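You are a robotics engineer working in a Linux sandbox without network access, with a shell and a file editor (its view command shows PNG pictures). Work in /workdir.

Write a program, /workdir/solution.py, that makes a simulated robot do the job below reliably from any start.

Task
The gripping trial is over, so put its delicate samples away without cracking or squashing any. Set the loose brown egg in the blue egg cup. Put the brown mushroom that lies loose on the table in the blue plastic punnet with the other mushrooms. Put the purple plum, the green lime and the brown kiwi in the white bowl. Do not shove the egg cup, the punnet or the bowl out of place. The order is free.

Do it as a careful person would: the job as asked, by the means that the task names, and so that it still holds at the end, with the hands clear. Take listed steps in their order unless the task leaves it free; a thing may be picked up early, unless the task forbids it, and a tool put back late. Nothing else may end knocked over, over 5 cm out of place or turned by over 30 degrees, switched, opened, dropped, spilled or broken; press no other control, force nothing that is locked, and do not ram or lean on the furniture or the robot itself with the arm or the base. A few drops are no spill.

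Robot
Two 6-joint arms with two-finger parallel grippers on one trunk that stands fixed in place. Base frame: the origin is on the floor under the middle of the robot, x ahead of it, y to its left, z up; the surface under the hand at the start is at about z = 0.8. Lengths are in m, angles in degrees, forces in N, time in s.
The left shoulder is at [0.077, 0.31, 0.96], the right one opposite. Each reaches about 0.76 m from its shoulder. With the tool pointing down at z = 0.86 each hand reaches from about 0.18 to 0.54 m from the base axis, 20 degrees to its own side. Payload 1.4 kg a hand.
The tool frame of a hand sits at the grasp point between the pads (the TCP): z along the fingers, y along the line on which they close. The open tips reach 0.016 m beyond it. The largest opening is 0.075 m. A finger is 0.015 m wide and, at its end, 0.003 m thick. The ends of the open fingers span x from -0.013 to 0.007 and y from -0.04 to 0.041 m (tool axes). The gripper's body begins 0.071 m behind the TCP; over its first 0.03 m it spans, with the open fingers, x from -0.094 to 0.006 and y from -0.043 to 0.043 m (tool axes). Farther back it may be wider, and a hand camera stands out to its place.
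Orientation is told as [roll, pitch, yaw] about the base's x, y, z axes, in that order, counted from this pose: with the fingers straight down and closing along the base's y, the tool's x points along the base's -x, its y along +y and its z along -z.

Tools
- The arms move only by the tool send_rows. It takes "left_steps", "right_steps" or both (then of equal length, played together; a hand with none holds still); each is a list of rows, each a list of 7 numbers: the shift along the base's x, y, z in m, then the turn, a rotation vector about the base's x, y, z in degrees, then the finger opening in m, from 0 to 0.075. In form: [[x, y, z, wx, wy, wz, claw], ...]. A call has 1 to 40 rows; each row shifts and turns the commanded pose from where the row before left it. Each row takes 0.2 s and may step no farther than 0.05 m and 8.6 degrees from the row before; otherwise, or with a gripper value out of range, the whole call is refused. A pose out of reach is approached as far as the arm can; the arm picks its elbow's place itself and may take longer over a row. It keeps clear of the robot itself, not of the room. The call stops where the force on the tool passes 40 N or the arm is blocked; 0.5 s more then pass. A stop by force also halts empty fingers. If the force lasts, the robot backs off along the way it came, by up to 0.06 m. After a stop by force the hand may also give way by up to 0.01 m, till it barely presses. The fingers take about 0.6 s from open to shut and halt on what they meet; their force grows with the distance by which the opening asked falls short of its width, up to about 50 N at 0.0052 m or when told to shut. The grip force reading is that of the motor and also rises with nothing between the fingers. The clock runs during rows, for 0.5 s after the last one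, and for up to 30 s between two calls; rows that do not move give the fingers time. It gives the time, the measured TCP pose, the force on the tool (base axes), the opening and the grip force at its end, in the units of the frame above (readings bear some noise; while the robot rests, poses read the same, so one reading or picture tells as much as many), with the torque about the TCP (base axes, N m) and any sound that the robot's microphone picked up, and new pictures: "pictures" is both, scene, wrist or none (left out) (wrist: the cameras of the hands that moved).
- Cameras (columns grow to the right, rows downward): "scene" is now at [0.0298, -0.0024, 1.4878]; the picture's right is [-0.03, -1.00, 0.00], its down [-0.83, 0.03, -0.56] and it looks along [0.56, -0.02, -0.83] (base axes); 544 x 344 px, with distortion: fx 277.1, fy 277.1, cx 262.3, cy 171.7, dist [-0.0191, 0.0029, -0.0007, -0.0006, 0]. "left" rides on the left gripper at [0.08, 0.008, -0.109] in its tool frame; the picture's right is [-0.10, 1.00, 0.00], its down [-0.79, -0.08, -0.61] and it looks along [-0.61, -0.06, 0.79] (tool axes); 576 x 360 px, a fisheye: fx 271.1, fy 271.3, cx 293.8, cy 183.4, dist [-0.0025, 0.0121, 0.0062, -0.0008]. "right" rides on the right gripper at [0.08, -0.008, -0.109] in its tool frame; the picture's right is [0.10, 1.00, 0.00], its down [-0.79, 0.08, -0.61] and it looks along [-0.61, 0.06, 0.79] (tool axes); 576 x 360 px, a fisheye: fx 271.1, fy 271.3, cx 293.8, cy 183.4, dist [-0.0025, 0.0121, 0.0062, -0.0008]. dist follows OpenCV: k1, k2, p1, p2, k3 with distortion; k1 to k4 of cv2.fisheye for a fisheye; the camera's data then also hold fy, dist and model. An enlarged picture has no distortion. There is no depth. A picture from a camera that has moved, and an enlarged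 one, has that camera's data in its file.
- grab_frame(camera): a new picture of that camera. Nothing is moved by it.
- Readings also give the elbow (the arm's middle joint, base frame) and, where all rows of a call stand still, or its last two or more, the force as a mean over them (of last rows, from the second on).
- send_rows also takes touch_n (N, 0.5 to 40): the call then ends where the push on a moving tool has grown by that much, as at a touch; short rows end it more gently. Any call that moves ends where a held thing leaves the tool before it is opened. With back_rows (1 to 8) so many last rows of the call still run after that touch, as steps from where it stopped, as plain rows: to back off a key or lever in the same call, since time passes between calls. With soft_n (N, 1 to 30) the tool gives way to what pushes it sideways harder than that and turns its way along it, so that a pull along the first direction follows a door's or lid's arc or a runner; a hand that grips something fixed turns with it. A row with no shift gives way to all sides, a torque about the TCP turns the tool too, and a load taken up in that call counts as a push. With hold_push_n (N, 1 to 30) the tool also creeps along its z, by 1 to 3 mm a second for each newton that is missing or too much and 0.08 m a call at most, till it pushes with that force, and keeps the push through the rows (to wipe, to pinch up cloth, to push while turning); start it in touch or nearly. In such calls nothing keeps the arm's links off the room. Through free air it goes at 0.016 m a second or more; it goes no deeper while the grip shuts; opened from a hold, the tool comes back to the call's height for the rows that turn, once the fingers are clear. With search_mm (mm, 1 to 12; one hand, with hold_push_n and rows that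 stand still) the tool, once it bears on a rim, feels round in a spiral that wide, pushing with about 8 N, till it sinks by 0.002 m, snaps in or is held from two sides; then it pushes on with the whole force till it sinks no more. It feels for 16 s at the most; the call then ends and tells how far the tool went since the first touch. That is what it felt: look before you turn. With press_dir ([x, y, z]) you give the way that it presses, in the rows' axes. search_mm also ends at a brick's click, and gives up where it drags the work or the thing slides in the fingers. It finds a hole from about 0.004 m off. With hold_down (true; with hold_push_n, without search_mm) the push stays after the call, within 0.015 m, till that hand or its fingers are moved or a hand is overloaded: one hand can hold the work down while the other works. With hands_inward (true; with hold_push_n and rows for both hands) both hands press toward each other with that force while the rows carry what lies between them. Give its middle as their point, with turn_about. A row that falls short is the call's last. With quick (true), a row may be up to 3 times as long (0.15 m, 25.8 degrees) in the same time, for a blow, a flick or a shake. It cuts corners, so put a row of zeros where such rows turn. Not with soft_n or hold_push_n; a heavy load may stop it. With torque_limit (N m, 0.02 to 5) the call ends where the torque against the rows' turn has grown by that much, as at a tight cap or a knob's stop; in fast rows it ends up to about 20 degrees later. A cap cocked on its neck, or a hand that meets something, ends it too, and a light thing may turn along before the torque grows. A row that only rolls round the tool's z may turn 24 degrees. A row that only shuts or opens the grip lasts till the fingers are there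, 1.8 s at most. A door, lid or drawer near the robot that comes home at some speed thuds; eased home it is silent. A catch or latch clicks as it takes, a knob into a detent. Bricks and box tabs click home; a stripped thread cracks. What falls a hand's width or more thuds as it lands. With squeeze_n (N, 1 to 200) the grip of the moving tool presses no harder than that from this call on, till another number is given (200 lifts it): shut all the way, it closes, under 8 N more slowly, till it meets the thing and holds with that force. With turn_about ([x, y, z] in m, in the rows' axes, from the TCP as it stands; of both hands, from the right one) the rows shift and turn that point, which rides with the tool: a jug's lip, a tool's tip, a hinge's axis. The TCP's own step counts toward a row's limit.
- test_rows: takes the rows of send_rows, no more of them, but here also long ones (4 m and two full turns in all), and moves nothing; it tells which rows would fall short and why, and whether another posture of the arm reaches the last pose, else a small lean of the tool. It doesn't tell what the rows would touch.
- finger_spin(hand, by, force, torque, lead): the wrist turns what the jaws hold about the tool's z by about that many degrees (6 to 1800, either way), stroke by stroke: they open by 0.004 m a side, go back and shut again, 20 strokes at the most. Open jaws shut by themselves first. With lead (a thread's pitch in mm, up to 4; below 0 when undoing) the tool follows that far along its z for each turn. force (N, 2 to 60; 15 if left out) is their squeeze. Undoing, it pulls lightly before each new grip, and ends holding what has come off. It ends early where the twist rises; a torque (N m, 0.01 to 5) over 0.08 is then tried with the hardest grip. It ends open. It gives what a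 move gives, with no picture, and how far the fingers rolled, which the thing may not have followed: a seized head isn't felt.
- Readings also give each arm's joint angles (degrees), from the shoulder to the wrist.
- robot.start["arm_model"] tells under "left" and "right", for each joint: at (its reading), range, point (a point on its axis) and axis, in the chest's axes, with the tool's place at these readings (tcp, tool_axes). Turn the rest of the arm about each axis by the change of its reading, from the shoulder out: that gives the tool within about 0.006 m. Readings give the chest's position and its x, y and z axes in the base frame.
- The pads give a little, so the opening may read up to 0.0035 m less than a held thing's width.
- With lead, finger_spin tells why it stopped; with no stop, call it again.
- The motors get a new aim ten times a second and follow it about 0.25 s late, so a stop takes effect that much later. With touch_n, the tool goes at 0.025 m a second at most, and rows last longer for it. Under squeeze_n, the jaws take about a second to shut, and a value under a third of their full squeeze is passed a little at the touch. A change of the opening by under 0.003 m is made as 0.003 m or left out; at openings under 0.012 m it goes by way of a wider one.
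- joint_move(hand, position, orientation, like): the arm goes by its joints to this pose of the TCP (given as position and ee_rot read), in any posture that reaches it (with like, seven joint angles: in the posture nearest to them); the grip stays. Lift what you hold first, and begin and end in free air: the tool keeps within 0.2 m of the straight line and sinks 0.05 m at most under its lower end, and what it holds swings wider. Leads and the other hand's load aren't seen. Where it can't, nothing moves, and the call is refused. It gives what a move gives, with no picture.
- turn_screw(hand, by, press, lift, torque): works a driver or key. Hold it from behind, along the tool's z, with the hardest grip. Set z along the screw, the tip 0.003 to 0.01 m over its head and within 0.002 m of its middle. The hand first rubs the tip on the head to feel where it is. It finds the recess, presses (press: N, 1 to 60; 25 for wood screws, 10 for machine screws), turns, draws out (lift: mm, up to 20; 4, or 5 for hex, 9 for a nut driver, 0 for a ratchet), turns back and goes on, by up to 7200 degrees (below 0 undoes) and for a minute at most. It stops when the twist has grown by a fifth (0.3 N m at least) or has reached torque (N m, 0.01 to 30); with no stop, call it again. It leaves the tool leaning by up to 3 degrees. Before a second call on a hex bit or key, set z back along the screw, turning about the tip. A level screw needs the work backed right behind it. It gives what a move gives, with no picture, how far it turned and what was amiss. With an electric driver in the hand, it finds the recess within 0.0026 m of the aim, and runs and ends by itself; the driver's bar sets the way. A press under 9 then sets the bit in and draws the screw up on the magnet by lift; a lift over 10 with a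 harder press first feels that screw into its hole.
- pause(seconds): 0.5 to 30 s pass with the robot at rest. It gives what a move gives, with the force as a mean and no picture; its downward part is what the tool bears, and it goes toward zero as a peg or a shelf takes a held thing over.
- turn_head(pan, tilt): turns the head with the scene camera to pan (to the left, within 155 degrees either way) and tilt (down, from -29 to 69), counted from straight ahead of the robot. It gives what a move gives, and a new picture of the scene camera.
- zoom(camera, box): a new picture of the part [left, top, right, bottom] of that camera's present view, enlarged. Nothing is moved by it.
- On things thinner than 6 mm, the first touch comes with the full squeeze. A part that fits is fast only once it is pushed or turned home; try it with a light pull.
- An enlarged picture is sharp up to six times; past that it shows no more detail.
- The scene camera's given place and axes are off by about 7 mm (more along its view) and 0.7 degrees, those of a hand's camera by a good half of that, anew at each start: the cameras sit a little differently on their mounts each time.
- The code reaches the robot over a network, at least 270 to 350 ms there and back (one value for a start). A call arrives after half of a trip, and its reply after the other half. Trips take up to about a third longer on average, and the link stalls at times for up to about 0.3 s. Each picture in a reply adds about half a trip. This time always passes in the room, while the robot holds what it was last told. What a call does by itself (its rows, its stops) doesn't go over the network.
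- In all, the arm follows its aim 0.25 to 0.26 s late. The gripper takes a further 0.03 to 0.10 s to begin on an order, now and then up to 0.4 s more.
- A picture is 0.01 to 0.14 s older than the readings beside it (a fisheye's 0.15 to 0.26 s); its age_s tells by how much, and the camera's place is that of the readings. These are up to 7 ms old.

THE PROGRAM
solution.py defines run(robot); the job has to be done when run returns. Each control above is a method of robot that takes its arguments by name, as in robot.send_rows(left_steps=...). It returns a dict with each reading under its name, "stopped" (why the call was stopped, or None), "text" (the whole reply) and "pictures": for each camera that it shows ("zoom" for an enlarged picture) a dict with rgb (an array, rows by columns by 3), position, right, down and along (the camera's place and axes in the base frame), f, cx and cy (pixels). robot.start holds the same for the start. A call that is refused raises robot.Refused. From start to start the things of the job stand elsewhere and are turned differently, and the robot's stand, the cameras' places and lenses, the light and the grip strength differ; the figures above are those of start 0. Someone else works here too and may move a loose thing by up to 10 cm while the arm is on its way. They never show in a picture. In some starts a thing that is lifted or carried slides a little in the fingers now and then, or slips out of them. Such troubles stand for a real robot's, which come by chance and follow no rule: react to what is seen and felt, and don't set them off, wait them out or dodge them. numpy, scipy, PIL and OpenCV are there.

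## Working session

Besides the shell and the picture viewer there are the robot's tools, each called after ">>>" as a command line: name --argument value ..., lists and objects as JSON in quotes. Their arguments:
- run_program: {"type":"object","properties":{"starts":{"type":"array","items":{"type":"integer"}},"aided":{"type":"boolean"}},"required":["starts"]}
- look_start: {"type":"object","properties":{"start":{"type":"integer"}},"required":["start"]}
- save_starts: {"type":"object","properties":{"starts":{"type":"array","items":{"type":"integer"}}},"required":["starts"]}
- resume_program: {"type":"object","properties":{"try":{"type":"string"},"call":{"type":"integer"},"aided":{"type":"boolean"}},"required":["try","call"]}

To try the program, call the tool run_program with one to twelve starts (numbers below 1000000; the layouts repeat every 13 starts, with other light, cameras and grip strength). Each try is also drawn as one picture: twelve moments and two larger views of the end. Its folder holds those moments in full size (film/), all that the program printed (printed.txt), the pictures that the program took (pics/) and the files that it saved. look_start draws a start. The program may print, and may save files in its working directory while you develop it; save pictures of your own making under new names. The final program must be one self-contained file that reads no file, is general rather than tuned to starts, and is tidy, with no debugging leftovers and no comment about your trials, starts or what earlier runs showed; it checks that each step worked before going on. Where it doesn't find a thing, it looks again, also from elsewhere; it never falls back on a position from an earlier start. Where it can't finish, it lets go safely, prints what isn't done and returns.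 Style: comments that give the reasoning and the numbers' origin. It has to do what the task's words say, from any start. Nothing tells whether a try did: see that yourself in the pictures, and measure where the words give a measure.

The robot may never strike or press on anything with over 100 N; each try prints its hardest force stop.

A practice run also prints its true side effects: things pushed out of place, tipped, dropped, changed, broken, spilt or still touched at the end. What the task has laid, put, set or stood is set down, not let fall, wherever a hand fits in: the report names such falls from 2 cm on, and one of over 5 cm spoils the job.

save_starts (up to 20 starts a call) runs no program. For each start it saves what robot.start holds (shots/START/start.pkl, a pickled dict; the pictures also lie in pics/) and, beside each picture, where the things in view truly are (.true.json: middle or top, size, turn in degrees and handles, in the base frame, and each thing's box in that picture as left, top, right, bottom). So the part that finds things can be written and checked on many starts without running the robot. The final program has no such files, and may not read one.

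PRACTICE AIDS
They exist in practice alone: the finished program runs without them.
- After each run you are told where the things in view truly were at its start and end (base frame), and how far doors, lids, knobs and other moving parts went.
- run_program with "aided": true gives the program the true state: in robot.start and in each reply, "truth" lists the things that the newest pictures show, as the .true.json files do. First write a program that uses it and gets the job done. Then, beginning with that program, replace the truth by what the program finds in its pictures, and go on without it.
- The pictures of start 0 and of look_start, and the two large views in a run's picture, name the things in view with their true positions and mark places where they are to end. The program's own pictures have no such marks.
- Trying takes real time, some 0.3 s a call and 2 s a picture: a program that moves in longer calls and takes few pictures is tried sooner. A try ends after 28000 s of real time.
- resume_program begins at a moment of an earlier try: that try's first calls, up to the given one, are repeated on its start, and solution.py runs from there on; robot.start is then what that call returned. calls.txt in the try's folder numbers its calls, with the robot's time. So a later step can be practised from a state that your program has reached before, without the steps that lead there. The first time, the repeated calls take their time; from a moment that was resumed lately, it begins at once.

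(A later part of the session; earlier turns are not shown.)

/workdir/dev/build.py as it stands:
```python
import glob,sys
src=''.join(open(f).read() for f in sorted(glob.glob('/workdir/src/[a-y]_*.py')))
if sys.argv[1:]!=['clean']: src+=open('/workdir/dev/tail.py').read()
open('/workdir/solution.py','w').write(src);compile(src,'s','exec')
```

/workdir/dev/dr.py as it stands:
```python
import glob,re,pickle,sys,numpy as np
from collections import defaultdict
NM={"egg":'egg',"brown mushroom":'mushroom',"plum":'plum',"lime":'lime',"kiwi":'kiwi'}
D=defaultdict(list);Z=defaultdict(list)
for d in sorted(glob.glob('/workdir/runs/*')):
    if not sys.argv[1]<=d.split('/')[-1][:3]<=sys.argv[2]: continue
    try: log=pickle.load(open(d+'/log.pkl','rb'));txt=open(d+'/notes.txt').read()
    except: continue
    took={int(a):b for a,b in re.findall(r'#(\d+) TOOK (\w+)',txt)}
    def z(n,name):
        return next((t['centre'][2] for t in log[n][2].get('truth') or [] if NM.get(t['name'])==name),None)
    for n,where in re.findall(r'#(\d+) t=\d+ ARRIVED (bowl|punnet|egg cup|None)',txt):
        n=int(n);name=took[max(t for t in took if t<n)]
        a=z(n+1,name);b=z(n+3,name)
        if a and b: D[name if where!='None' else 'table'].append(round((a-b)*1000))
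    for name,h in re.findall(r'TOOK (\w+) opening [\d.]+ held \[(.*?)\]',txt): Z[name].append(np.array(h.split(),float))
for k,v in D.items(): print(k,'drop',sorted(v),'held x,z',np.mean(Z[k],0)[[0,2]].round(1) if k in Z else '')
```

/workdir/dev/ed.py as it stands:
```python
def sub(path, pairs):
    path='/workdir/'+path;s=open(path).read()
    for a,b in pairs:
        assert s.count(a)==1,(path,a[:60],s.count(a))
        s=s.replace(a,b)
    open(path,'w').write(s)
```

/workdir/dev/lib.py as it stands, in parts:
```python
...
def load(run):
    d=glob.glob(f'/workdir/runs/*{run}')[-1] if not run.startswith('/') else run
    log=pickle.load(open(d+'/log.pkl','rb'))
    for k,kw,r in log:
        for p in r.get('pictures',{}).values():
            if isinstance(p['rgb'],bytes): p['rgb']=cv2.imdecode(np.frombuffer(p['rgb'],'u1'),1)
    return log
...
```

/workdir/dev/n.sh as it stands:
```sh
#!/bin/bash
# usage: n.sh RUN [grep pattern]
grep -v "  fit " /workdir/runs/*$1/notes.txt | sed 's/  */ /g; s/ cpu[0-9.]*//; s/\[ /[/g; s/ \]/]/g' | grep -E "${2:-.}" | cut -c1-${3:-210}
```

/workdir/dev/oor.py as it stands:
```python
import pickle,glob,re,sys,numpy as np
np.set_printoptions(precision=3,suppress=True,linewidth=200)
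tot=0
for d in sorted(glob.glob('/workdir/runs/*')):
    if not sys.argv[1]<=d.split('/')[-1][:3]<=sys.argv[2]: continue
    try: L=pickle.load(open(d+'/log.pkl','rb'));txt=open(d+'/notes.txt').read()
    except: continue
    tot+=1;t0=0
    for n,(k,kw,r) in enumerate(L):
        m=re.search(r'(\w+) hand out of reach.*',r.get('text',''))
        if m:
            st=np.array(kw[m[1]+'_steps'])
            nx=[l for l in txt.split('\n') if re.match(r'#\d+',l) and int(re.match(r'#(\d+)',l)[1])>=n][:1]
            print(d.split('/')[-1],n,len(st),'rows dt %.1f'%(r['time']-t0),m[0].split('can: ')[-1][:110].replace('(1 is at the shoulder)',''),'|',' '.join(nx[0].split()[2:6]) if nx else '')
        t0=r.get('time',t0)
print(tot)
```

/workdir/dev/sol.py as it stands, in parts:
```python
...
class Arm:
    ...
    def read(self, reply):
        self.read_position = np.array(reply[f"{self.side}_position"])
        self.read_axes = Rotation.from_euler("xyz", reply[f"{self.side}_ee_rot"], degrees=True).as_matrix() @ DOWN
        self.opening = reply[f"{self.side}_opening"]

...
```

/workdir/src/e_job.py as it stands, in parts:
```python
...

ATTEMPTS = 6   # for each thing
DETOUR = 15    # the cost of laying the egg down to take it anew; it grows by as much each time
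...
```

```bash
cd /workdir/dev; ./n.sh 020_start1 "egg cup" 160 | tail -5; cat > /workdir/solution.py <<'E'
def run(robot):
    o=robot.start['left_opening']
    robot.send_rows(left_steps=[[0,0,0.004,0,0,0,0.0]]*5+[[0,0,0,0,0,0,0.0]]*3,squeeze_n=6)
    r=robot.send_rows(left_steps=[[0,0,0,0,0,0,0.0]],squeeze_n=6,pictures='scene')
    print([t['centre'] for t in r['truth'] if t['name']=='egg'])
    r=robot.send_rows(left_steps=[[0,0,0,0,0,0,o+0.008]],squeeze_n=6)
    print(r.get('heard'))
    r=robot.send_rows(left_steps=[[0,0,0.01,0,0,0,o+0.008]]*5,pictures='scene')
    print(r.get('heard'),[t['centre'] for t in r['truth'] if t['name']=='egg'])
E
```

```text
#133 t=239 look left egg cup at[543.1 297.8 938.3][-103. -48. -2.] shift[-29.1 -17.7 -2.6] twist[-0.7 0.3 0.6] h0/d-0 err[-27.4 -18.4 -0.] held[-10.7 0.8 3.2] e
#136 t=243 look left egg cup at[571.6 379.6 904.1][-102. -53. 0.] shift[-28.8 -16.9 -2.3] twist[-0.7 0.3 0.6] h0/d-0 err[-27.3 -18.9 -0.] held[-10.6 1. 2.7] err
#138 t=247 ARRIVED egg cup at[569.8 373.9 879.8][-102. -54. 1.]
#144 inspect egg cup head 1 egg[0. 0. 68.5]err[0. 0. 9.5]
#144 t=261 SURVEY done ['egg', 'kiwi', 'lime', 'mushroom', 'plum'] {'punnet': 6, 'bowl': 3, 'egg cup': 1}
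```

>>> resume_program --try "020_start1" --call 139 --aided true

```text
start 1: the program ran to its end; ended at 255 s after 4 calls; force stops 0; side effects: brown mushroom was let fall 3 cm into its place; picture: runs/021_start1/film.png
truly, at the start (base frame, m): egg middle [0.606, 0.235, 0.819], turned 65.0 degrees; egg cup middle [0.597, 0.389, 0.831], turned -69.0 degrees; brown mushroom middle [0.554, 0.007, 0.819], turned 30.0 degrees; mushroom punnet middle [0.687, 0.12, 0.825], turned -90.0 degrees; plum middle [0.641, -0.36, 0.827]; cereal bowl middle [0.677, -0.11, 0.834], turned -90.0 degrees; lime middle [0.586, -0.282, 0.824]; kiwi middle [0.502, -0.09, 0.823]; small brown mushroom middle [0.665, 0.183, 0.82], turned 109.0 degrees; white mushroom middle [0.707, 0.155, 0.819], turned 10.0 degrees; small brown mushroom middle [0.662, 0.059, 0.821], turned -50.0 degrees; small brown mushroom middle [0.692, 0.095, 0.82], turned 42.0 degrees; white mushroom middle [0.729, 0.09, 0.818], turned -132.0 degrees
truly, at the end (base frame, m): egg middle [0.596, 0.39, 0.86], turned -34.0 degrees; egg cup middle [0.596, 0.39, 0.831], turned -69.0 degrees; brown mushroom middle [0.653, 0.122, 0.822], turned 61.0 degrees; mushroom punnet middle [0.687, 0.12, 0.825], turned -90.0 degrees; plum middle [0.665, -0.07, 0.861]; cereal bowl middle [0.677, -0.11, 0.834], turned -90.0 degrees; lime middle [0.646, -0.116, 0.846]; kiwi middle [0.699, -0.102, 0.836]; small brown mushroom middle [0.665, 0.183, 0.82], turned 109.0 degrees; white mushroom middle [0.707, 0.155, 0.819], turned 10.0 degrees; small brown mushroom middle [0.693, 0.1, 0.82], turned 38.0 degrees; white mushroom middle [0.729, 0.09, 0.818], turned -132.0 degrees; small brown mushroom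 middle [0.662, 0.059, 0.821], turned -50.0 degrees; force gauge middle [0.611, -0.88, 1.042], slid to -0.0 (shut 0.0, open 0.065)
truly, parts that move: left soft finger upper link turns from 0 (shut) to 40 (open) degrees: -0.1 at the start, -0.1 to -0.1 on the way, -0.1 at the end; left soft finger tip turns from 0 (shut) to 40 (open) degrees: -0 at the start, -0 to -0 on the way, -0 at the end; left soft finger lower link turns from 0 (shut) to 40 (open) degrees: -0.1 at the start, -0.1 to -0.1 on the way, -0.1 at the end; left soft finger root turns from 0 (shut) to 40 (open) degrees: -0.2 at the start, -0.2 to -0.2 on the way, -0.2 at the end; right soft finger tip turns from 0 (shut) to 40 (open) degrees: -0 at the start, -0 to -0 on the way, -0 at the end; right soft finger upper link turns from 0 (shut) to 40 (open) degrees: -0.1 at the start, -0.1 to -0.1 on the way, -0.1 at the end; right soft finger lower link turns from 0 (shut) to 40 (open) degrees: -0.1 at the start, -0.1 to -0.1 on the way, -0.1 at the end; right soft finger root turns from 0 (shut) to 40 (open) degrees: -0.2 at the start, -0.2 to -0.2 on the way, -0.2 at the end
[[0.594, 0.392, 0.87]]
None
None [[0.596, 0.39, 0.86]]
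```

```bash
cd /workdir/dev; ./n.sh 020_start1 "." 160 | sed -n 4,12p; sed -n 138,142p ../runs/020_start1/calls.txt | cut -c1-150
```

```text
#17 t=13 SURVEY done [] {'punnet': 5, 'bowl': 0, 'egg cup': 0}
 punnet [661.3 105.1 800.] h2/d-0 err[-25.7 -14.9 0.]
 bowl [659.1 -121.5 800.] h0/d-0 err[-17.9 -11.5 -0.]
 egg cup [569.4 367. 800.] h0/d-0 err[-27.6 -22. 0.]
 kiwi [485.8 -103.6 822.4] h53/d1 err[-16.2 -13.6 -0.6]
 lime [573.1 -294.8 822.8] h3/d11 err[-12.9 -12.8 -1.2]
 plum [627.9 -370.5 827.7] h64/d81 err[-13.1 -10.5 0.7]
 mushroom [534.6 -7.7 823.8] h-0/d4 err[-19.4 -14.7 0.]
 egg [579.8 215.4 820.7] h-19/d9 err[-26.2 -19.6 1.7]
138 247.3 s send_rows
139 247.6 s grab_frame
140 249.1 s send_rows
141 252.3 s send_rows
142 259.5 s send_rows
```

```bash
cd /workdir; sed -i 's/\[\[0,0,0.004,0,0,0,0.0\]\]\*5/[[0,0,0.004,0,0,0,0.0]]*10/' solution.py
```

```text
(no output)
```

>>> resume_program --try "020_start1" --call 139 --aided true

```text
start 1: the program ran to its end; ended at 256 s after 4 calls; force stops 0; side effects: brown mushroom was let fall 3 cm into its place; picture: runs/022_start1/film.png
truly, at the start (base frame, m): egg middle [0.606, 0.235, 0.819], turned 65.0 degrees; egg cup middle [0.597, 0.389, 0.831], turned -69.0 degrees; brown mushroom middle [0.554, 0.007, 0.819], turned 30.0 degrees; mushroom punnet middle [0.687, 0.12, 0.825], turned -90.0 degrees; plum middle [0.641, -0.36, 0.827]; cereal bowl middle [0.677, -0.11, 0.834], turned -90.0 degrees; lime middle [0.586, -0.282, 0.824]; kiwi middle [0.502, -0.09, 0.823]; small brown mushroom middle [0.665, 0.183, 0.82], turned 109.0 degrees; white mushroom middle [0.707, 0.155, 0.819], turned 10.0 degrees; small brown mushroom middle [0.662, 0.059, 0.821], turned -50.0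 degrees; small brown mushroom middle [0.692, 0.095, 0.82], turned 42.0 degrees; white mushroom middle [0.729, 0.09, 0.818], turned -132.0 degrees
truly, at the end (base frame, m): egg middle [0.594, 0.39, 0.859], turned -34.0 degrees; egg cup middle [0.594, 0.39, 0.831], turned -69.0 degrees; brown mushroom middle [0.653, 0.122, 0.822], turned 61.0 degrees; mushroom punnet middle [0.687, 0.12, 0.825], turned -90.0 degrees; plum middle [0.665, -0.07, 0.861]; cereal bowl middle [0.677, -0.11, 0.834], turned -90.0 degrees; lime middle [0.646, -0.116, 0.846]; kiwi middle [0.699, -0.102, 0.836]; small brown mushroom middle [0.665, 0.183, 0.82], turned 109.0 degrees; white mushroom middle [0.707, 0.155, 0.819], turned 10.0 degrees; small brown mushroom middle [0.693, 0.1, 0.82], turned 38.0 degrees; white mushroom middle [0.729, 0.09, 0.818], turned -132.0 degrees; small brown mushroom middle [0.662, 0.059, 0.821], turned -50.0 degrees; force gauge middle [0.611, -0.88, 1.042], slid to -0.0 (shut 0.0, open 0.065)
truly, parts that move: force gauge slides from 0 (shut) to 65 (open) mm: -0 at the start, -0 to -0 on the way, -0 at the end
[[0.592, 0.392, 0.885]]
None
None [[0.594, 0.39, 0.859]]
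```

```bash
cd /workdir; sed -i 's/0.0\]\]\*10/0.0]]*13/' solution.py
```

```text
(no output)
```

>>> resume_program --try "020_start1" --call 139 --aided true

```text
start 1: the program ran to its end; ended at 256 s after 4 calls; force stops 0; side effects: brown mushroom was let fall 3 cm into its place; picture: runs/023_start1/film.png
truly, at the start (base frame, m): egg middle [0.606, 0.235, 0.819], turned 65.0 degrees; egg cup middle [0.597, 0.389, 0.831], turned -69.0 degrees; brown mushroom middle [0.554, 0.007, 0.819], turned 30.0 degrees; mushroom punnet middle [0.687, 0.12, 0.825], turned -90.0 degrees; plum middle [0.641, -0.36, 0.827]; cereal bowl middle [0.677, -0.11, 0.834], turned -90.0 degrees; lime middle [0.586, -0.282, 0.824]; kiwi middle [0.502, -0.09, 0.823]; small brown mushroom middle [0.665, 0.183, 0.82], turned 109.0 degrees; white mushroom middle [0.707, 0.155, 0.819], turned 10.0 degrees; small brown mushroom middle [0.662, 0.059, 0.821], turned -50.0 degrees; small brown mushroom middle [0.692, 0.095, 0.82], turned 42.0 degrees; white mushroom middle [0.729, 0.09, 0.818], turned -132.0 degrees
truly, at the end (base frame, m): egg middle [0.594, 0.39, 0.859], turned -35.0 degrees; egg cup middle [0.594, 0.39, 0.831], turned -69.0 degrees; brown mushroom middle [0.653, 0.122, 0.822], turned 61.0 degrees; mushroom punnet middle [0.687, 0.12, 0.825], turned -90.0 degrees; plum middle [0.665, -0.07, 0.861]; cereal bowl middle [0.677, -0.11, 0.834], turned -90.0 degrees; lime middle [0.646, -0.116, 0.846]; kiwi middle [0.699, -0.102, 0.836]; small brown mushroom middle [0.665, 0.183, 0.82], turned 109.0 degrees; white mushroom middle [0.707, 0.155, 0.819], turned 10.0 degrees; small brown mushroom middle [0.693, 0.1, 0.82], turned 38.0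 degrees; white mushroom middle [0.729, 0.09, 0.818], turned -132.0 degrees; small brown mushroom middle [0.662, 0.059, 0.821], turned -50.0 degrees; force gauge middle [0.611, -0.88, 1.042], slid to -0.0 (shut 0.0, open 0.065)
truly, parts that move: force gauge slides from 0 (shut) to 65 (open) mm: -0 at the start, -0 to -0 on the way, -0 at the end
[[0.594, 0.392, 0.897]]
None
None [[0.594, 0.39, 0.859]]
```

```bash
cd /workdir/dev; ./n.sh 020_start23 "mushroom|punnet|release" 220 | tail -14; python - <<'E'
from ed import sub
sub('src/e_job.py',[("ATTEMPTS = 6 ","ATTEMPTS = 8 ")])
E
python build.py; python - <<'E'
import pickle
L=pickle.load(open('/workdir/runs/020_start23/log.pkl','rb'))
print([t for t in L[100][2].get('truth') or L[99][2].get('truth') or L[98][2]['truth'] if t['name']=='brown mushroom'])
E
```

```text
 cost right mushroom 12.9
#112 t=200 look left mushroom at[523.1 112.2 911.9][-24. 26. 0.] shift[-8.4 -5.7 -1.6] twist[1.8 -3.1 -3.4] h0/d2 err[-11.9 -6. 0.4]
#116 t=204 look left mushroom at[536. 102.5 859.][-25. 25. 0.] shift[-8.5 -6.5 -0.7] twist[1.8 -3. -3.5] h0/d2 err[-12.2 -3.5 -0.4]
#117 t=208 ARRIVED mushroom at[536.1 105.5 824.2][-25. 25. 0.]
#120 TOOK mushroom opening 0.0452 held [-4.8 0. -0.1]
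#122 t=218 look left punnet at[611.6 70.3 912.2][-5. 51. 1.] shift[-10.6 -3.7 -0.9] twist[2.4 -2.4 -3.3] h-1/d-0 err[-12.7 -3.5 0.1] held[-5.4 0.1 2.] err[-11.5 -2.1 -3.6]
#124 t=221 look left punnet at[641.8 61.1 883.1][-6. 51. 0.] shift[-12.1 -5.2 1.1] twist[2.2 -2.3 -3.] h-1/d-0 err[-11.8 -2.4 0.] held[-7.1 0.3 2.1] err[-11.1 -1.1 -2.5]
#125 t=224 ARRIVED punnet at[645.5 64.1 847.3][-6. 52. -0.]
 release [651.5 63.8 851.6] h23/d-26 err[-11.5 -1.2 -2.2] true [663. 65. 853.8] 26
#133 inspect punnet head 6 mushroom[2.9 -23.6 19.]err[27.9 -23.6 -7.8] mushroom[-7.5 9.6 19.]err[17.5 9.6 -7.8]
#133 t=237 SURVEY done ['kiwi', 'lime', 'mushroom', 'plum'] {'punnet': 6, 'bowl': 3, 'egg cup': 0}
 punnet [668.3 65.4 800.] h-1/d-0 err[-14.7 -4.6 0.]
 release [636. 320. 871.9] h116/d85 err[-11. -2. -1.1] true [647. 322. 873.] 176
#160 t=288 SURVEY done ['egg', 'kiwi', 'lime', 'mushroom', 'plum'] {'punnet': 6, 'bowl': 3, 'egg cup': 1}
[{'name': 'brown mushroom', 'centre': [0.531, 0.016, 0.819], 'size': [0.049, 0.048, 0.038], 'yaw': 12.0, 'tilt': 0, 'foot_top_z': [0.8, 0.838]}]
```

>>> run_program --starts '[84,85,86,87,88,89,90,91,92,93,94,95]' --aided true

```text
start 84: the program ran to its end; ended at 270 s after 149 calls; force stops 0; side effects: none; picture: runs/024_start84/film.png
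truly, at the start (base frame, m): egg middle [0.468, 0.318, 0.819], turned -148.0 degrees; egg cup middle [0.618, 0.282, 0.831], turned 63.0 degrees; brown mushroom middle [0.451, 0.044, 0.819], turned 145.0 degrees; mushroom punnet middle [0.59, 0.086, 0.825], turned -90.0 degrees; plum middle [0.631, -0.36, 0.827]; cereal bowl middle [0.58, -0.144, 0.834], turned -90.0 degrees; lime middle [0.541, -0.379, 0.824]; kiwi middle [0.434, -0.121, 0.823]; small brown mushroom middle [0.565, 0.025, 0.821], turned -50.0 degrees; small brown mushroom middle [0.595, 0.061, 0.82], turned 42.0 degrees; small brown mushroom middle [0.568, 0.149, 0.82], turned 109.0 degrees; white mushroom middle [0.632, 0.056, 0.818], turned -132.0 degrees
truly, at the end (base frame, m): egg middle [0.619, 0.281, 0.859], turned -45.0 degrees; egg cup middle [0.619, 0.281, 0.831], turned 63.0 degrees; brown mushroom middle [0.558, 0.096, 0.823], turned 128.0 degrees; mushroom punnet middle [0.59, 0.086, 0.825], turned -90.0 degrees; plum middle [0.601, -0.181, 0.86]; cereal bowl middle [0.58, -0.144, 0.834], turned -90.0 degrees; lime middle [0.539, -0.136, 0.855]; kiwi middle [0.592, -0.137, 0.832]; gauge power key middle [0.528, -0.864, 0.995], slid to -0.0 (shut 0.0, open 0.002); force gauge middle [0.561, -0.88, 1.042], slid to -0.0 (shut 0.0, open 0.065)
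truly, parts that move: gauge power key slides from 0 (shut) to 2 (open) mm: -0 at the start, -0 to -0 on the way, -0 at the end; force gauge slides from 0 (shut) to 65 (open) mm: -0 at the start, -0 to -0 on the way, -0 at the end; left soft finger tip turns from 0 (shut) to 40 (open) degrees: -0 at the start, -0 to -0 on the way, -0 at the end; left soft finger upper link turns from 0 (shut) to 40 (open) degrees: -0.1 at the start, -0.1 to -0.1 on the way, -0.1 at the end; left soft finger lower link turns from 0 (shut) to 40 (open) degrees: -0.1 at the start, -0.1 to -0.1 on the way, -0.1 at the end; left soft finger root turns from 0 (shut) to 40 (open) degrees: -0.2 at the start, -0.2 to -0.2 on the way, -0.2 at the end; right soft finger tip turns from 0 (shut) to 40 (open) degrees: -0 at the start, -0 to -0 on the way, -0 at the end; right soft finger upper link turns from 0 (shut) to 40 (open) degrees: -0.1 at the start, -0.1 to -0.1 on the way, -0.1 at the end
the kiwi is in the bowl
the lime is in the bowl
the plum is in the bowl
the mushroom is in the punnet
the egg is in the egg cup

start 85: the program ran to its end; ended at 294 s after 155 calls; force stops 0; side effects: none; picture: runs/024_start85/film.png
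truly, at the start (base frame, m): egg middle [0.492, 0.46, 0.82], turned -160.0 degrees; egg cup middle [0.627, 0.36, 0.831], turned 133.0 degrees; brown mushroom middle [0.502, 0.121, 0.819], turned -30.0 degrees; mushroom punnet middle [0.64, 0.159, 0.825], turned -90.0 degrees; plum middle [0.604, -0.227, 0.827]; cereal bowl middle [0.642, -0.065, 0.834], turned -1.0 degrees; lime middle [0.506, -0.142, 0.824]; kiwi middle [0.5, -0.037, 0.823]; small brown mushroom middle [0.618, 0.222, 0.82], turned 109.0 degrees; white mushroom middle [0.66, 0.194, 0.819], turned 10.0 degrees; small brown mushroom middle [0.615, 0.098, 0.821], turned -50.0 degrees; small brown mushroom middle [0.645, 0.134, 0.82], turned 42.0 degrees; white mushroom middle [0.682, 0.129, 0.818], turned -132.0 degrees
truly, at the end (base frame, m): egg middle [0.627, 0.36, 0.859], turned -68.0 degrees; egg cup middle [0.628, 0.36, 0.831], turned 134.0 degrees; brown mushroom middle [0.604, 0.171, 0.822], turned 79.0 degrees; mushroom punnet middle [0.64, 0.159, 0.825], turned -90.0 degrees; plum middle [0.63, -0.028, 0.849]; cereal bowl middle [0.642, -0.065, 0.834], turned -1.0 degrees; lime middle [0.611, -0.075, 0.844]; kiwi middle [0.666, -0.066, 0.836]
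truly, parts that move: force gauge slides from 0 (shut) to 65 (open) mm: -0 at the start, -0 to -0 on the way, -0 at the end
the kiwi is in the bowl
the lime is in the bowl
the plum is in the bowl
the mushroom is in the punnet
the egg is in the egg cup

start 86: the program ran to its end; ended at 341 s after 173 calls; force stops 0; side effects: none; picture: runs/024_start86/film.png
truly, at the start (base frame, m): egg middle [0.485, 0.422, 0.82], turned -110.0 degrees; egg cup middle [0.639, 0.302, 0.831], turned -56.0 degrees; brown mushroom middle [0.423, 0.129, 0.819], turned 17.0 degrees; mushroom punnet middle [0.59, 0.162, 0.825], turned -90.0 degrees; plum middle [0.635, -0.335, 0.827]; cereal bowl middle [0.558, -0.155, 0.834], turned 15.0 degrees; lime middle [0.476, -0.36, 0.824]; kiwi middle [0.439, 0.015, 0.823]; small brown mushroom middle [0.568, 0.225, 0.82], turned 109.0 degrees; small brown mushroom middle [0.565, 0.101, 0.821], turned -50.0 degrees
truly, at the end (base frame, m): egg middle [0.639, 0.302, 0.861], turned -88.0 degrees; egg cup middle [0.639, 0.302, 0.831], turned -55.0 degrees; brown mushroom middle [0.566, 0.163, 0.824], turned 43.0 degrees; mushroom punnet middle [0.59, 0.162, 0.825], turned -90.0 degrees; plum middle [0.449, -0.118, 0.855]; cereal bowl middle [0.483, -0.14, 0.834], turned 10.0 degrees; lime middle [0.457, -0.168, 0.846]; kiwi middle [0.498, -0.128, 0.834]; force gauge middle [0.561, -0.88, 1.042], slid to -0.0 (shut 0.0, open 0.065)
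truly, parts that move: force gauge slides from 0 (shut) to 65 (open) mm: -0 at the start, -0 to -0 on the way, -0 at the end; left soft finger upper link turns from 0 (shut) to 40 (open) degrees: -0.1 at the start, -0.1 to -0.1 on the way, -0.1 at the end; left soft finger tip turns from 0 (shut) to 40 (open) degrees: -0 at the start, -0 to -0 on the way, -0 at the end; left soft finger lower link turns from 0 (shut) to 40 (open) degrees: -0.1 at the start, -0.1 to -0.1 on the way, -0.1 at the end; left soft finger root turns from 0 (shut) to 40 (open) degrees: -0.2 at the start, -0.2 to -0.2 on the way, -0.2 at the end; air pump switch slides from 0 (shut) to 16 (open) mm: 0 at the start, 0 to 0 on the way, 0 at the end; right soft finger tip turns from 0 (shut) to 40 (open) degrees: -0 at the start, -0 to -0 on the way, -0 at the end; right soft finger lower link turns from 0 (shut) to 40 (open) degrees: -0.1 at the start, -0.1 to -0.1 on the way, -0.1 at the end
the bowl is not where it was; looking again
the kiwi is in the bowl
the lime is in the bowl
the plum is in the bowl
the mushroom is in the punnet
the egg is in the egg cup

start 87: the program ran to its end; ended at 305 s after 150 calls; force stops 0; side effects: none; picture: runs/024_start87/film.png
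truly, at the start (base frame, m): egg middle [0.462, 0.287, 0.819], turned -23.0 degrees; egg cup middle [0.417, 0.415, 0.831], turned -15.0 degrees; brown mushroom middle [0.386, 0.092, 0.819], turned -98.0 degrees; mushroom punnet middle [0.505, 0.169, 0.825], turned -90.0 degrees; plum middle [0.497, -0.268, 0.827]; cereal bowl middle [0.495, -0.06, 0.834], turned -90.0 degrees; lime middle [0.373, -0.223, 0.824]; kiwi middle [0.367, 0.011, 0.823]; small brown mushroom middle [0.483, 0.232, 0.82], turned 110.0 degrees; white mushroom middle [0.525, 0.204, 0.819], turned 11.0 degrees; small brown mushroom middle [0.48, 0.108, 0.821], turned -50.0 degrees; left soft finger upper link middle [0.705, -0.603, 0.885], turned to -0.1 degrees (shut 0.0, open 40.0); left soft finger lower link middle [0.705, -0.603, 0.862], turned to -0.1 degrees (shut 0.0, open 40.0); left soft finger tip middle [0.705, -0.604, 0.908], turned to -0.0 degrees (shut 0.0, open 40.0); left soft finger root middle [0.705, -0.603, 0.839], turned to -0.2 degrees (shut 0.0, open 40.0); small foam sheet middle [0.825, -0.304, 0.802], turned -90.0 degrees
truly, at the end (base frame, m): egg middle [0.418, 0.415, 0.859], turned -25.0 degrees; egg cup middle [0.417, 0.415, 0.831], turned -15.0 degrees; brown mushroom middle [0.477, 0.171, 0.823], turned 17.0 degrees; mushroom punnet middle [0.505, 0.169, 0.825], turned -90.0 degrees; plum middle [0.473, -0.026, 0.854]; cereal bowl middle [0.495, -0.06, 0.834], turned -90.0 degrees; lime middle [0.465, -0.074, 0.847]; kiwi middle [0.518, -0.051, 0.836]; gauge power key middle [0.478, -0.814, 0.995], slid to -0.0 (shut 0.0, open 0.002); gauge zero key middle [0.478, -0.846, 0.995], slid to -0.0 (shut 0.0, open 0.002); force gauge middle [0.511, -0.83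, 1.042], slid to -0.0 (shut 0.0, open 0.065)
truly, parts that move: left soft finger upper link turns from 0 (shut) to 40 (open) degrees: -0.1 at the start, -0.1 to -0.1 on the way, -0.1 at the end; left soft finger lower link turns from 0 (shut) to 40 (open) degrees: -0.1 at the start, -0.1 to -0.1 on the way, -0.1 at the end; left soft finger tip turns from 0 (shut) to 40 (open) degrees: -0 at the start, -0 to -0 on the way, -0 at the end; left soft finger root turns from 0 (shut) to 40 (open) degrees: -0.2 at the start, -0.2 to -0.2 on the way, -0.2 at the end; gauge power key slides from 0 (shut) to 2 (open) mm: -0 at the start, -0 to -0 on the way, -0 at the end; gauge zero key slides from 0 (shut) to 2 (open) mm: -0 at the start, -0 to -0 on the way, -0 at the end; force gauge slides from 0 (shut) to 65 (open) mm: -0 at the start, -0 to -0 on the way, -0 at the end
the kiwi is in the bowl
the lime is in the bowl
the plum is in the bowl
the mushroom is in the punnet
the egg is in the egg cup

start 88: the program ran to its end; ended at 271 s after 151 calls; force stops 0; side effects: none; picture: runs/024_start88/film.png
truly, at the start (base frame, m): egg middle [0.522, 0.222, 0.819], turned 10.0 degrees; egg cup middle [0.644, 0.322, 0.831], turned -142.0 degrees; brown mushroom middle [0.531, 0.016, 0.819], turned 12.0 degrees; mushroom punnet middle [0.683, 0.07, 0.825], turned -90.0 degrees; plum middle [0.658, -0.352, 0.827]; cereal bowl middle [0.672, -0.148, 0.834], turned -166.0 degrees; lime middle [0.477, -0.215, 0.824]; kiwi middle [0.515, -0.067, 0.823]; small brown mushroom middle [0.661, 0.133, 0.82], turned 109.0 degrees; white mushroom middle [0.703, 0.105, 0.819], turned 10.0 degrees; small brown mushroom middle [0.688, 0.045, 0.82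], turned 42.0 degrees; small brown mushroom middle [0.658, 0.009, 0.821], turned -50.0 degrees; white mushroom middle [0.725, 0.04, 0.818], turned -132.0 degrees
truly, at the end (base frame, m): egg middle [0.644, 0.323, 0.859], turned 34.0 degrees; egg cup middle [0.644, 0.323, 0.831], turned -143.0 degrees; brown mushroom middle [0.664, 0.08, 0.823], turned 31.0 degrees; mushroom punnet middle [0.683, 0.07, 0.825], turned -90.0 degrees; plum middle [0.656, -0.114, 0.849]; cereal bowl middle [0.672, -0.146, 0.834], turned -165.0 degrees; lime middle [0.642, -0.163, 0.847]; kiwi middle [0.694, -0.146, 0.835]
truly, parts that move: left soft finger upper link turns from 0 (shut) to 40 (open) degrees: -0.1 at the start, -0.1 to -0.1 on the way, -0.1 at the end; left soft finger tip turns from 0 (shut) to 40 (open) degrees: -0 at the start, -0 to -0 on the way, -0 at the end; left soft finger lower link turns from 0 (shut) to 40 (open) degrees: -0.1 at the start, -0.1 to -0.1 on the way, -0.1 at the end; left soft finger root turns from 0 (shut) to 40 (open) degrees: -0.2 at the start, -0.2 to -0.2 on the way, -0.2 at the end
the kiwi is in the bowl
the lime is in the bowl
the plum is in the bowl
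the mushroom is in the punnet
the egg is in the egg cup

start 89: the program ran to its end; ended at 276 s after 152 calls; force stops 0; side effects: none; picture: runs/024_start89/film.png
truly, at the start (base frame, m): egg middle [0.613, 0.182, 0.825], turned -68.0 degrees; egg cup middle [0.6, 0.29, 0.831], turned 50.0 degrees; brown mushroom middle [0.474, 0.111, 0.819], turned -130.0 degrees; mushroom punnet middle [0.588, 0.069, 0.825], turned -90.0 degrees; plum middle [0.561, -0.411, 0.827]; cereal bowl middle [0.578, -0.16, 0.834], turned -90.0 degrees; lime middle [0.456, -0.344, 0.824]; kiwi middle [0.448, -0.156, 0.823]; small brown mushroom middle [0.566, 0.132, 0.82], turned 109.0 degrees; white mushroom middle [0.608, 0.104, 0.819], turned 10.0 degrees; small brown mushroom middle [0.593, 0.045, 0.82], turned 43.0 degrees; small brown mushroom middle [0.562, 0.008, 0.821], turned -50.0 degrees; white mushroom middle [0.63, 0.039, 0.818], turned -133.0 degrees
truly, at the end (base frame, m): egg middle [0.6, 0.29, 0.869], turned -68.0 degrees; egg cup middle [0.6, 0.29, 0.831], turned 50.0 degrees; brown mushroom middle [0.57, 0.079, 0.823], turned -159.0 degrees; mushroom punnet middle [0.588, 0.069, 0.825], turned -90.0 degrees; plum middle [0.569, -0.123, 0.85]; cereal bowl middle [0.578, -0.16, 0.834], turned -90.0 degrees; lime middle [0.54, -0.172, 0.85]; kiwi middle [0.595, -0.166, 0.833]; force gauge middle [0.511, -0.93, 1.042], slid to -0.0 (shut 0.0, open 0.065)
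truly, parts that move: left soft finger upper link turns from 0 (shut) to 40 (open) degrees: -0.1 at the start, -0.1 to -0.1 on the way, -0.1 at the end; left soft finger tip turns from 0 (shut) to 40 (open) degrees: -0 at the start, -0 to -0 on the way, -0 at the end; left soft finger lower link turns from 0 (shut) to 40 (open) degrees: -0.1 at the start, -0.1 to -0.1 on the way, -0.1 at the end; left soft finger root turns from 0 (shut) to 40 (open) degrees: -0.2 at the start, -0.2 to -0.2 on the way, -0.2 at the end; air pump switch slides from 0 (shut) to 16 (open) mm: 0 at the start, 0 to 0 on the way, 0 at the end; right soft finger tip turns from 0 (shut) to 40 (open) degrees: -0 at the start, -0 to -0 on the way, -0 at the end; right soft finger upper link turns from 0 (shut) to 40 (open) degrees: -0.1 at the start, -0.1 to -0.1 on the way, -0.1 at the end; right soft finger lower link turns from 0 (shut) to 40 (open) degrees: -0.1 at the start, -0.1 to -0.1 on the way, -0.1 at the end
the kiwi is in the bowl
the lime is in the bowl
the plum is in the bowl
the mushroom is in the punnet
the egg is in the egg cup

start 90: the program ran to its end; ended at 272 s after 149 calls; force stops 0; side effects: none; picture: runs/024_start90/film.png
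truly, at the start (base frame, m): egg middle [0.512, 0.29, 0.819], turned -53.0 degrees; egg cup middle [0.592, 0.368, 0.831], turned 10.0 degrees; brown mushroom middle [0.376, 0.091, 0.819], turned 5.0 degrees; mushroom punnet middle [0.593, 0.07, 0.825], turned -90.0 degrees; plum middle [0.624, -0.33, 0.827]; cereal bowl middle [0.6, -0.124, 0.834], turned 2.0 degrees; lime middle [0.462, -0.33, 0.824]; kiwi middle [0.459, 0.047, 0.823]; small brown mushroom middle [0.568, 0.009, 0.821], turned -50.0 degrees; small brown mushroom middle [0.598, 0.045, 0.82], turned 42.0 degrees; white mushroom middle [0.635, 0.04, 0.818], turned -132.0 degrees
truly, at the end (base frame, m): egg middle [0.593, 0.369, 0.868], turned -166.0 degrees; egg cup middle [0.592, 0.368, 0.831], turned 11.0 degrees; brown mushroom middle [0.558, 0.076, 0.822], turned 61.0 degrees; mushroom punnet middle [0.593, 0.07, 0.825], turned -90.0 degrees; plum middle [0.615, -0.16, 0.86]; cereal bowl middle [0.6, -0.124, 0.834], turned 2.0 degrees; lime middle [0.568, -0.14, 0.852]; kiwi middle [0.615, -0.113, 0.834]; force gauge middle [0.511, -0.93, 1.042], slid to -0.0 (shut 0.0, open 0.065)
truly, parts that move: left soft finger upper link turns from 0 (shut) to 40 (open) degrees: -0.1 at the start, -0.1 to -0.1 on the way, -0.1 at the end; left soft finger tip turns from 0 (shut) to 40 (open) degrees: -0 at the start, -0 to -0 on the way, -0 at the end; left soft finger lower link turns from 0 (shut) to 40 (open) degrees: -0.1 at the start, -0.1 to -0.1 on the way, -0.1 at the end; left soft finger root turns from 0 (shut) to 40 (open) degrees: -0.2 at the start, -0.2 to -0.2 on the way, -0.2 at the end; air pump switch slides from 0 (shut) to 16 (open) mm: 0 at the start, 0 to 0 on the way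, 0 at the end; force gauge slides from 0 (shut) to 65 (open) mm: -0 at the start, -0 to -0 on the way, -0 at the end
the kiwi is in the bowl
the lime is in the bowl
the plum is in the bowl
the mushroom is in the punnet
the egg is in the egg cup

start 91: the program ran to its end; ended at 264 s after 148 calls; force stops 0; side effects: none; picture: runs/024_start91/film.png
truly, at the start (base frame, m): egg middle [0.486, 0.345, 0.819], turned 170.0 degrees; egg cup middle [0.469, 0.204, 0.831], turned -169.0 degrees; brown mushroom middle [0.377, 0.164, 0.819], turned -33.0 degrees; mushroom punnet middle [0.578, 0.07, 0.825], turned -90.0 degrees; plum middle [0.553, -0.389, 0.827]; cereal bowl middle [0.581, -0.185, 0.834], turned 90.0 degrees; lime middle [0.442, -0.404, 0.824]; kiwi middle [0.404, -0.179, 0.823]; small brown mushroom middle [0.553, 0.009, 0.821], turned -50.0 degrees; small brown mushroom middle [0.583, 0.045, 0.82], turned 42.0 degrees; white mushroom middle [0.62, 0.04, 0.818], turned -132.0 degrees; small brown mushroom middle [0.556, 0.133, 0.82], turned 109.0 degrees
truly, at the end (base frame, m): egg middle [0.469, 0.204, 0.859], turned 165.0 degrees; egg cup middle [0.469, 0.204, 0.831], turned -169.0 degrees; brown mushroom middle [0.543, 0.081, 0.825], turned 47.0 degrees; mushroom punnet middle [0.578, 0.07, 0.825], turned -90.0 degrees; plum middle [0.581, -0.226, 0.86]; cereal bowl middle [0.581, -0.185, 0.834], turned 90.0 degrees; lime middle [0.548, -0.18, 0.847]; kiwi middle [0.604, -0.184, 0.835]; force gauge middle [0.511, -0.93, 1.042], slid to -0.0 (shut 0.0, open 0.065)
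truly, parts that move: force gauge slides from 0 (shut) to 65 (open) mm: -0 at the start, -0 to -0 on the way, -0 at the end; left soft finger upper link turns from 0 (shut) to 40 (open) degrees: -0.1 at the start, -0.1 to -0.1 on the way, -0.1 at the end; left soft finger tip turns from 0 (shut) to 40 (open) degrees: -0 at the start, -0 to -0 on the way, -0 at the end; left soft finger lower link turns from 0 (shut) to 40 (open) degrees: -0.1 at the start, -0.1 to -0.1 on the way, -0.1 at the end; left soft finger root turns from 0 (shut) to 40 (open) degrees: -0.2 at the start, -0.2 to -0.2 on the way, -0.2 at the end; air pump switch slides from 0 (shut) to 16 (open) mm: 0 at the start, 0 to 0 on the way, 0 at the end; right soft finger tip turns from 0 (shut) to 40 (open) degrees: -0 at the start, -0 to -0 on the way, -0 at the end; right soft finger upper link turns from 0 (shut) to 40 (open) degrees: -0.1 at the start, -0.1 to -0.1 on the way, -0.1 at the end
the kiwi is in the bowl
the lime is in the bowl
the plum is in the bowl
the mushroom is in the punnet
the egg is in the egg cup

start 92: the program ran to its end; ended at 264 s after 152 calls; force stops 0; side effects: none; picture: runs/024_start92/film.png
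truly, at the start (base frame, m): egg middle [0.606, 0.235, 0.819], turned 65.0 degrees; egg cup middle [0.597, 0.389, 0.831], turned -69.0 degrees; brown mushroom middle [0.554, 0.007, 0.819], turned 30.0 degrees; mushroom punnet middle [0.687, 0.12, 0.825], turned -90.0 degrees; plum middle [0.641, -0.36, 0.827]; cereal bowl middle [0.677, -0.11, 0.834], turned -90.0 degrees; lime middle [0.586, -0.282, 0.824]; kiwi middle [0.502, -0.09, 0.823]; small brown mushroom middle [0.665, 0.183, 0.82], turned 109.0 degrees; white mushroom middle [0.707, 0.155, 0.819], turned 10.0 degrees; small brown mushroom middle [0.662, 0.059, 0.821], turned -50.0 degrees; small brown mushroom middle [0.692, 0.095, 0.82], turned 42.0 degrees; white mushroom middle [0.729, 0.09, 0.818], turned -132.0 degrees
truly, at the end (base frame, m): egg middle [0.595, 0.392, 0.859], turned -33.0 degrees; egg cup middle [0.596, 0.392, 0.831], turned -72.0 degrees; brown mushroom middle [0.661, 0.118, 0.824], turned 52.0 degrees; mushroom punnet middle [0.687, 0.12, 0.825], turned -90.0 degrees; plum middle [0.655, -0.078, 0.849]; cereal bowl middle [0.677, -0.11, 0.834], turned -90.0 degrees; lime middle [0.651, -0.127, 0.845]; kiwi middle [0.703, -0.105, 0.837]; gauge power key middle [0.578, -0.864, 0.995], slid to -0.0 (shut 0.0, open 0.002); gauge zero key middle [0.578, -0.896, 0.995], slid to -0.0 (shut 0.0, open 0.002); force gauge middle [0.611, -0.88, 1.042], slid to -0.0 (shut 0.0, open 0.065)
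truly, parts that move: gauge power key slides from 0 (shut) to 2 (open) mm: -0 at the start, -0 to -0 on the way, -0 at the end; gauge zero key slides from 0 (shut) to 2 (open) mm: -0 at the start, -0 to -0 on the way, -0 at the end; force gauge slides from 0 (shut) to 65 (open) mm: -0 at the start, -0 to -0 on the way, -0 at the end; left soft finger upper link turns from 0 (shut) to 40 (open) degrees: -0.1 at the start, -0.1 to -0.1 on the way, -0.1 at the end; left soft finger tip turns from 0 (shut) to 40 (open) degrees: -0 at the start, -0 to -0 on the way, -0 at the end; left soft finger lower link turns from 0 (shut) to 40 (open) degrees: -0.1 at the start, -0.1 to -0.1 on the way, -0.1 at the end; left soft finger root turns from 0 (shut) to 40 (open) degrees: -0.2 at the start, -0.2 to -0.2 on the way, -0.2 at the end; right soft finger tip turns from 0 (shut) to 40 (open) degrees: -0 at the start, -0 to -0 on the way, -0 at the end
the kiwi is in the bowl
the lime is in the bowl
the plum is in the bowl
the mushroom is in the punnet
the egg is in the egg cup

start 93: the program ran to its end; ended at 280 s after 159 calls; force stops 0; side effects: none; picture: runs/024_start93/film.png
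truly, at the start (base frame, m): egg middle [0.507, 0.402, 0.819], turned -163.0 degrees; egg cup middle [0.618, 0.268, 0.831], turned 53.0 degrees; brown mushroom middle [0.421, 0.125, 0.819], turned -179.0 degrees; mushroom punnet middle [0.624, 0.12, 0.825], turned -90.0 degrees; plum middle [0.577, -0.343, 0.827]; cereal bowl middle [0.632, -0.064, 0.834], turned 2.0 degrees; lime middle [0.662, -0.272, 0.824]; kiwi middle [0.505, 0.064, 0.823]; small brown mushroom middle [0.599, 0.059, 0.821], turned -50.0 degrees
truly, at the end (base frame, m): egg middle [0.618, 0.268, 0.859], turned -93.0 degrees; egg cup middle [0.618, 0.267, 0.831], turned 53.0 degrees; brown mushroom middle [0.594, 0.119, 0.822], turned 164.0 degrees; mushroom punnet middle [0.624, 0.12, 0.825], turned -90.0 degrees; plum middle [0.606, -0.034, 0.861]; cereal bowl middle [0.632, -0.064, 0.834], turned 2.0 degrees; lime middle [0.599, -0.082, 0.848]; kiwi middle [0.65, -0.058, 0.834]; force gauge middle [0.561, -0.88, 1.042], slid to -0.0 (shut 0.0, open 0.065)
truly, parts that move: left soft finger upper link turns from 0 (shut) to 40 (open) degrees: -0.1 at the start, -0.1 to -0.1 on the way, -0.1 at the end; left soft finger tip turns from 0 (shut) to 40 (open) degrees: -0 at the start, -0 to -0 on the way, -0 at the end; left soft finger lower link turns from 0 (shut) to 40 (open) degrees: -0.1 at the start, -0.1 to -0.1 on the way, -0.1 at the end; left soft finger root turns from 0 (shut) to 40 (open) degrees: -0.2 at the start, -0.2 to -0.2 on the way, -0.2 at the end; right soft finger tip turns from 0 (shut) to 40 (open) degrees: -0 at the start, -0 to -0 on the way, -0 at the end; right soft finger upper link turns from 0 (shut) to 40 (open) degrees: -0.1 at the start, -0.1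 to -0.1 on the way, -0.1 at the end; force gauge slides from 0 (shut) to 65 (open) mm: -0 at the start, -0 to -0 on the way, -0 at the end
the kiwi is in the bowl
the lime is in the bowl
the plum is in the bowl
the mushroom is in the punnet
the egg is in the egg cup

start 94: the program ran to its end; ended at 286 s after 160 calls; force stops 0; side effects: none; picture: runs/024_start94/film.png
truly, at the start (base frame, m): egg middle [0.626, 0.366, 0.82], turned -94.0 degrees; egg cup middle [0.639, 0.443, 0.831], turned -119.0 degrees; brown mushroom middle [0.525, 0.214, 0.819], turned -180.0 degrees; mushroom punnet middle [0.64, 0.151, 0.825], turned -90.0 degrees; plum middle [0.664, -0.316, 0.827]; cereal bowl middle [0.63, -0.079, 0.834], turned -90.0 degrees; lime middle [0.505, -0.101, 0.824]; kiwi middle [0.513, 0.046, 0.823]; small brown mushroom middle [0.618, 0.214, 0.82], turned 109.0 degrees; white mushroom middle [0.66, 0.186, 0.819], turned 10.0 degrees; small brown mushroom middle [0.645, 0.126, 0.82], turned 42.0 degrees; small brown mushroom middle [0.615, 0.09, 0.821], turned -50.0 degrees; white mushroom middle [0.682, 0.121, 0.818], turned -132.0 degrees
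truly, at the end (base frame, m): egg middle [0.634, 0.445, 0.862], turned 138.0 degrees; egg cup middle [0.635, 0.445, 0.831], turned -118.0 degrees; brown mushroom middle [0.604, 0.159, 0.823], turned 160.0 degrees; mushroom punnet middle [0.64, 0.151, 0.825], turned -90.0 degrees; plum middle [0.61, -0.115, 0.855]; cereal bowl middle [0.63, -0.079, 0.834], turned -90.0 degrees; lime middle [0.671, -0.08, 0.866]; kiwi middle [0.627, -0.073, 0.831]; gauge zero key middle [0.578, -0.896, 0.995], slid to -0.0 (shut 0.0, open 0.002); force gauge middle [0.611, -0.88, 1.042], slid to -0.0 (shut 0.0, open 0.065)
truly, parts that move: force gauge slides from 0 (shut) to 65 (open) mm: -0 at the start, -0 to -0 on the way, -0 at the end; gauge zero key slides from 0 (shut) to 2 (open) mm: -0 at the start, -0 to -0 on the way, -0 at the end; left soft finger tip turns from 0 (shut) to 40 (open) degrees: -0 at the start, -0 to -0 on the way, -0 at the end; left soft finger upper link turns from 0 (shut) to 40 (open) degrees: -0.1 at the start, -0.1 to -0.1 on the way, -0.1 at the end; left soft finger lower link turns from 0 (shut) to 40 (open) degrees: -0.1 at the start, -0.1 to -0.1 on the way, -0.1 at the end; left soft finger root turns from 0 (shut) to 40 (open) degrees: -0.2 at the start, -0.2 to -0.2 on the way, -0.2 at the end; air pump switch slides from 0 (shut) to 16 (open) mm: 0 at the start, 0 to 0 on the way, 0 at the end
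the kiwi is in the bowl
the lime is in the bowl
the plum is in the bowl
the mushroom is in the punnet
the egg is in the egg cup

start 95: the program ran to its end; ended at 289 s after 160 calls; force stops 0; side effects: none; picture: runs/024_start95/film.png
truly, at the start (base frame, m): egg middle [0.412, 0.438, 0.819], turned -73.0 degrees; egg cup middle [0.432, 0.351, 0.831], turned -112.0 degrees; brown mushroom middle [0.435, 0.277, 0.819], turned -5.0 degrees; mushroom punnet middle [0.54, 0.153, 0.825], turned -90.0 degrees; plum middle [0.505, -0.223, 0.827]; cereal bowl middle [0.53, -0.09, 0.834], turned 90.0 degrees; lime middle [0.468, -0.334, 0.824]; kiwi middle [0.395, 0.055, 0.823]; small brown mushroom middle [0.518, 0.216, 0.82], turned 109.0 degrees; white mushroom middle [0.56, 0.188, 0.819], turned 10.0 degrees; small brown mushroom middle [0.545, 0.128, 0.82], turned 42.0 degrees; small brown mushroom middle [0.515, 0.092, 0.821], turned -50.0 degrees; white mushroom middle [0.582, 0.123, 0.818], turned -132.0 degrees
truly, at the end (base frame, m): egg middle [0.432, 0.351, 0.868], turned -31.0 degrees; egg cup middle [0.432, 0.351, 0.831], turned -112.0 degrees; brown mushroom middle [0.505, 0.155, 0.823], turned -54.0 degrees; mushroom punnet middle [0.54, 0.153, 0.825], turned -90.0 degrees; plum middle [0.547, -0.126, 0.853]; cereal bowl middle [0.53, -0.09, 0.834], turned 90.0 degrees; lime middle [0.495, -0.097, 0.852]; kiwi middle [0.548, -0.078, 0.835]; gauge power key middle [0.478, -0.864, 0.995], slid to -0.0 (shut 0.0, open 0.002); force gauge middle [0.511, -0.88, 1.042], slid to -0.0 (shut 0.0, open 0.065)
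truly, parts that move: force gauge slides from 0 (shut) to 65 (open) mm: -0 at the start, -0 to -0 on the way, -0 at the end; left soft finger upper link turns from 0 (shut) to 40 (open) degrees: -0.1 at the start, -0.1 to -0.1 on the way, -0.1 at the end; left soft finger tip turns from 0 (shut) to 40 (open) degrees: -0 at the start, -0 to -0 on the way, -0 at the end; left soft finger lower link turns from 0 (shut) to 40 (open) degrees: -0.1 at the start, -0.1 to -0.1 on the way, -0.1 at the end; left soft finger root turns from 0 (shut) to 40 (open) degrees: -0.2 at the start, -0.2 to -0.2 on the way, -0.2 at the end; right soft finger tip turns from 0 (shut) to 40 (open) degrees: -0 at the start, -0 to -0 on the way, -0 at the end; gauge power key slides from 0 (shut) to 2 (open) mm: -0 at the start, -0 to -0 on the way, -0 at the end
the kiwi is in the bowl
the lime is in the bowl
the plum is in the bowl
the mushroom is in the punnet
the egg is in the egg cup
```

```bash
cd /workdir/dev; python dr.py 024 024; python oor.py 024 024; python build.py clean; awk 'length>120{print FILENAME": "FNR": "length}' ../solution.py; python -m pyflakes ../solution.py 2>&1 | head; python - <<'E'
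import re,ast
s=open('/workdir/solution.py').read()
names=set()
for n in ast.walk(ast.parse(s)):
    if isinstance(n,(ast.FunctionDef,ast.ClassDef)): names.add(n.name)
    elif isinstance(n,ast.Name) and isinstance(n.ctx,ast.Store): names.add(n.id)
    elif isinstance(n,ast.Attribute) and isinstance(n.ctx,ast.Store): names.add(n.attr)
print([n for n in names if len(re.findall(r'\b'+n+r'\b',s))<2], len(s.split('\n')))
E
grep -n -i -E "trial|start [0-9]|run [0-9]|earlier|debug|as measured|measured on" ../solution.py; mkdir -p ../keep/src024; cp ../src/*.py ../keep/src024/; cp ../solution.py ../keep/v024.py
```

```text
kiwi drop [7, 8, 9, 9, 10, 10, 11, 14, 15, 16, 16, 31] held x,z [-4.9 -0.9]
lime drop [5, 6, 6, 6, 10, 10, 15, 17, 17, 17, 18, 19] held x,z [-4.6 -0.7]
plum drop [9, 10, 11, 13, 13, 15, 18, 20, 21, 26, 27, 34] held x,z [-5.8 -0.5]
mushroom drop [4, 8, 9, 10, 10, 11, 11, 11, 12, 15, 16, 18] held x,z [-5.7 -3. ]
egg drop [8, 8, 10, 11, 11, 12, 12, 13, 13, 14, 18, 19] held x,z [-2.1  2.5]
table drop [6] held x,z 
024_start86 33 14 rows dt 3.1 row 11 (row 11: joint 4 at its end ; short by 0.003 m and 1.0 degrees) | look right None cpu0.4
12
python3.13: No module named pyflakes
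['run'] 1609
55:# Shapes: clouds of surface points.  All sizes (m) are measured on the things themselves.
689:PLAY = np.array([0.2, 0.75, 0.5, 0.35, 0.35, 0.3])   # degrees by which each joint stops short of its aim, as measured
```

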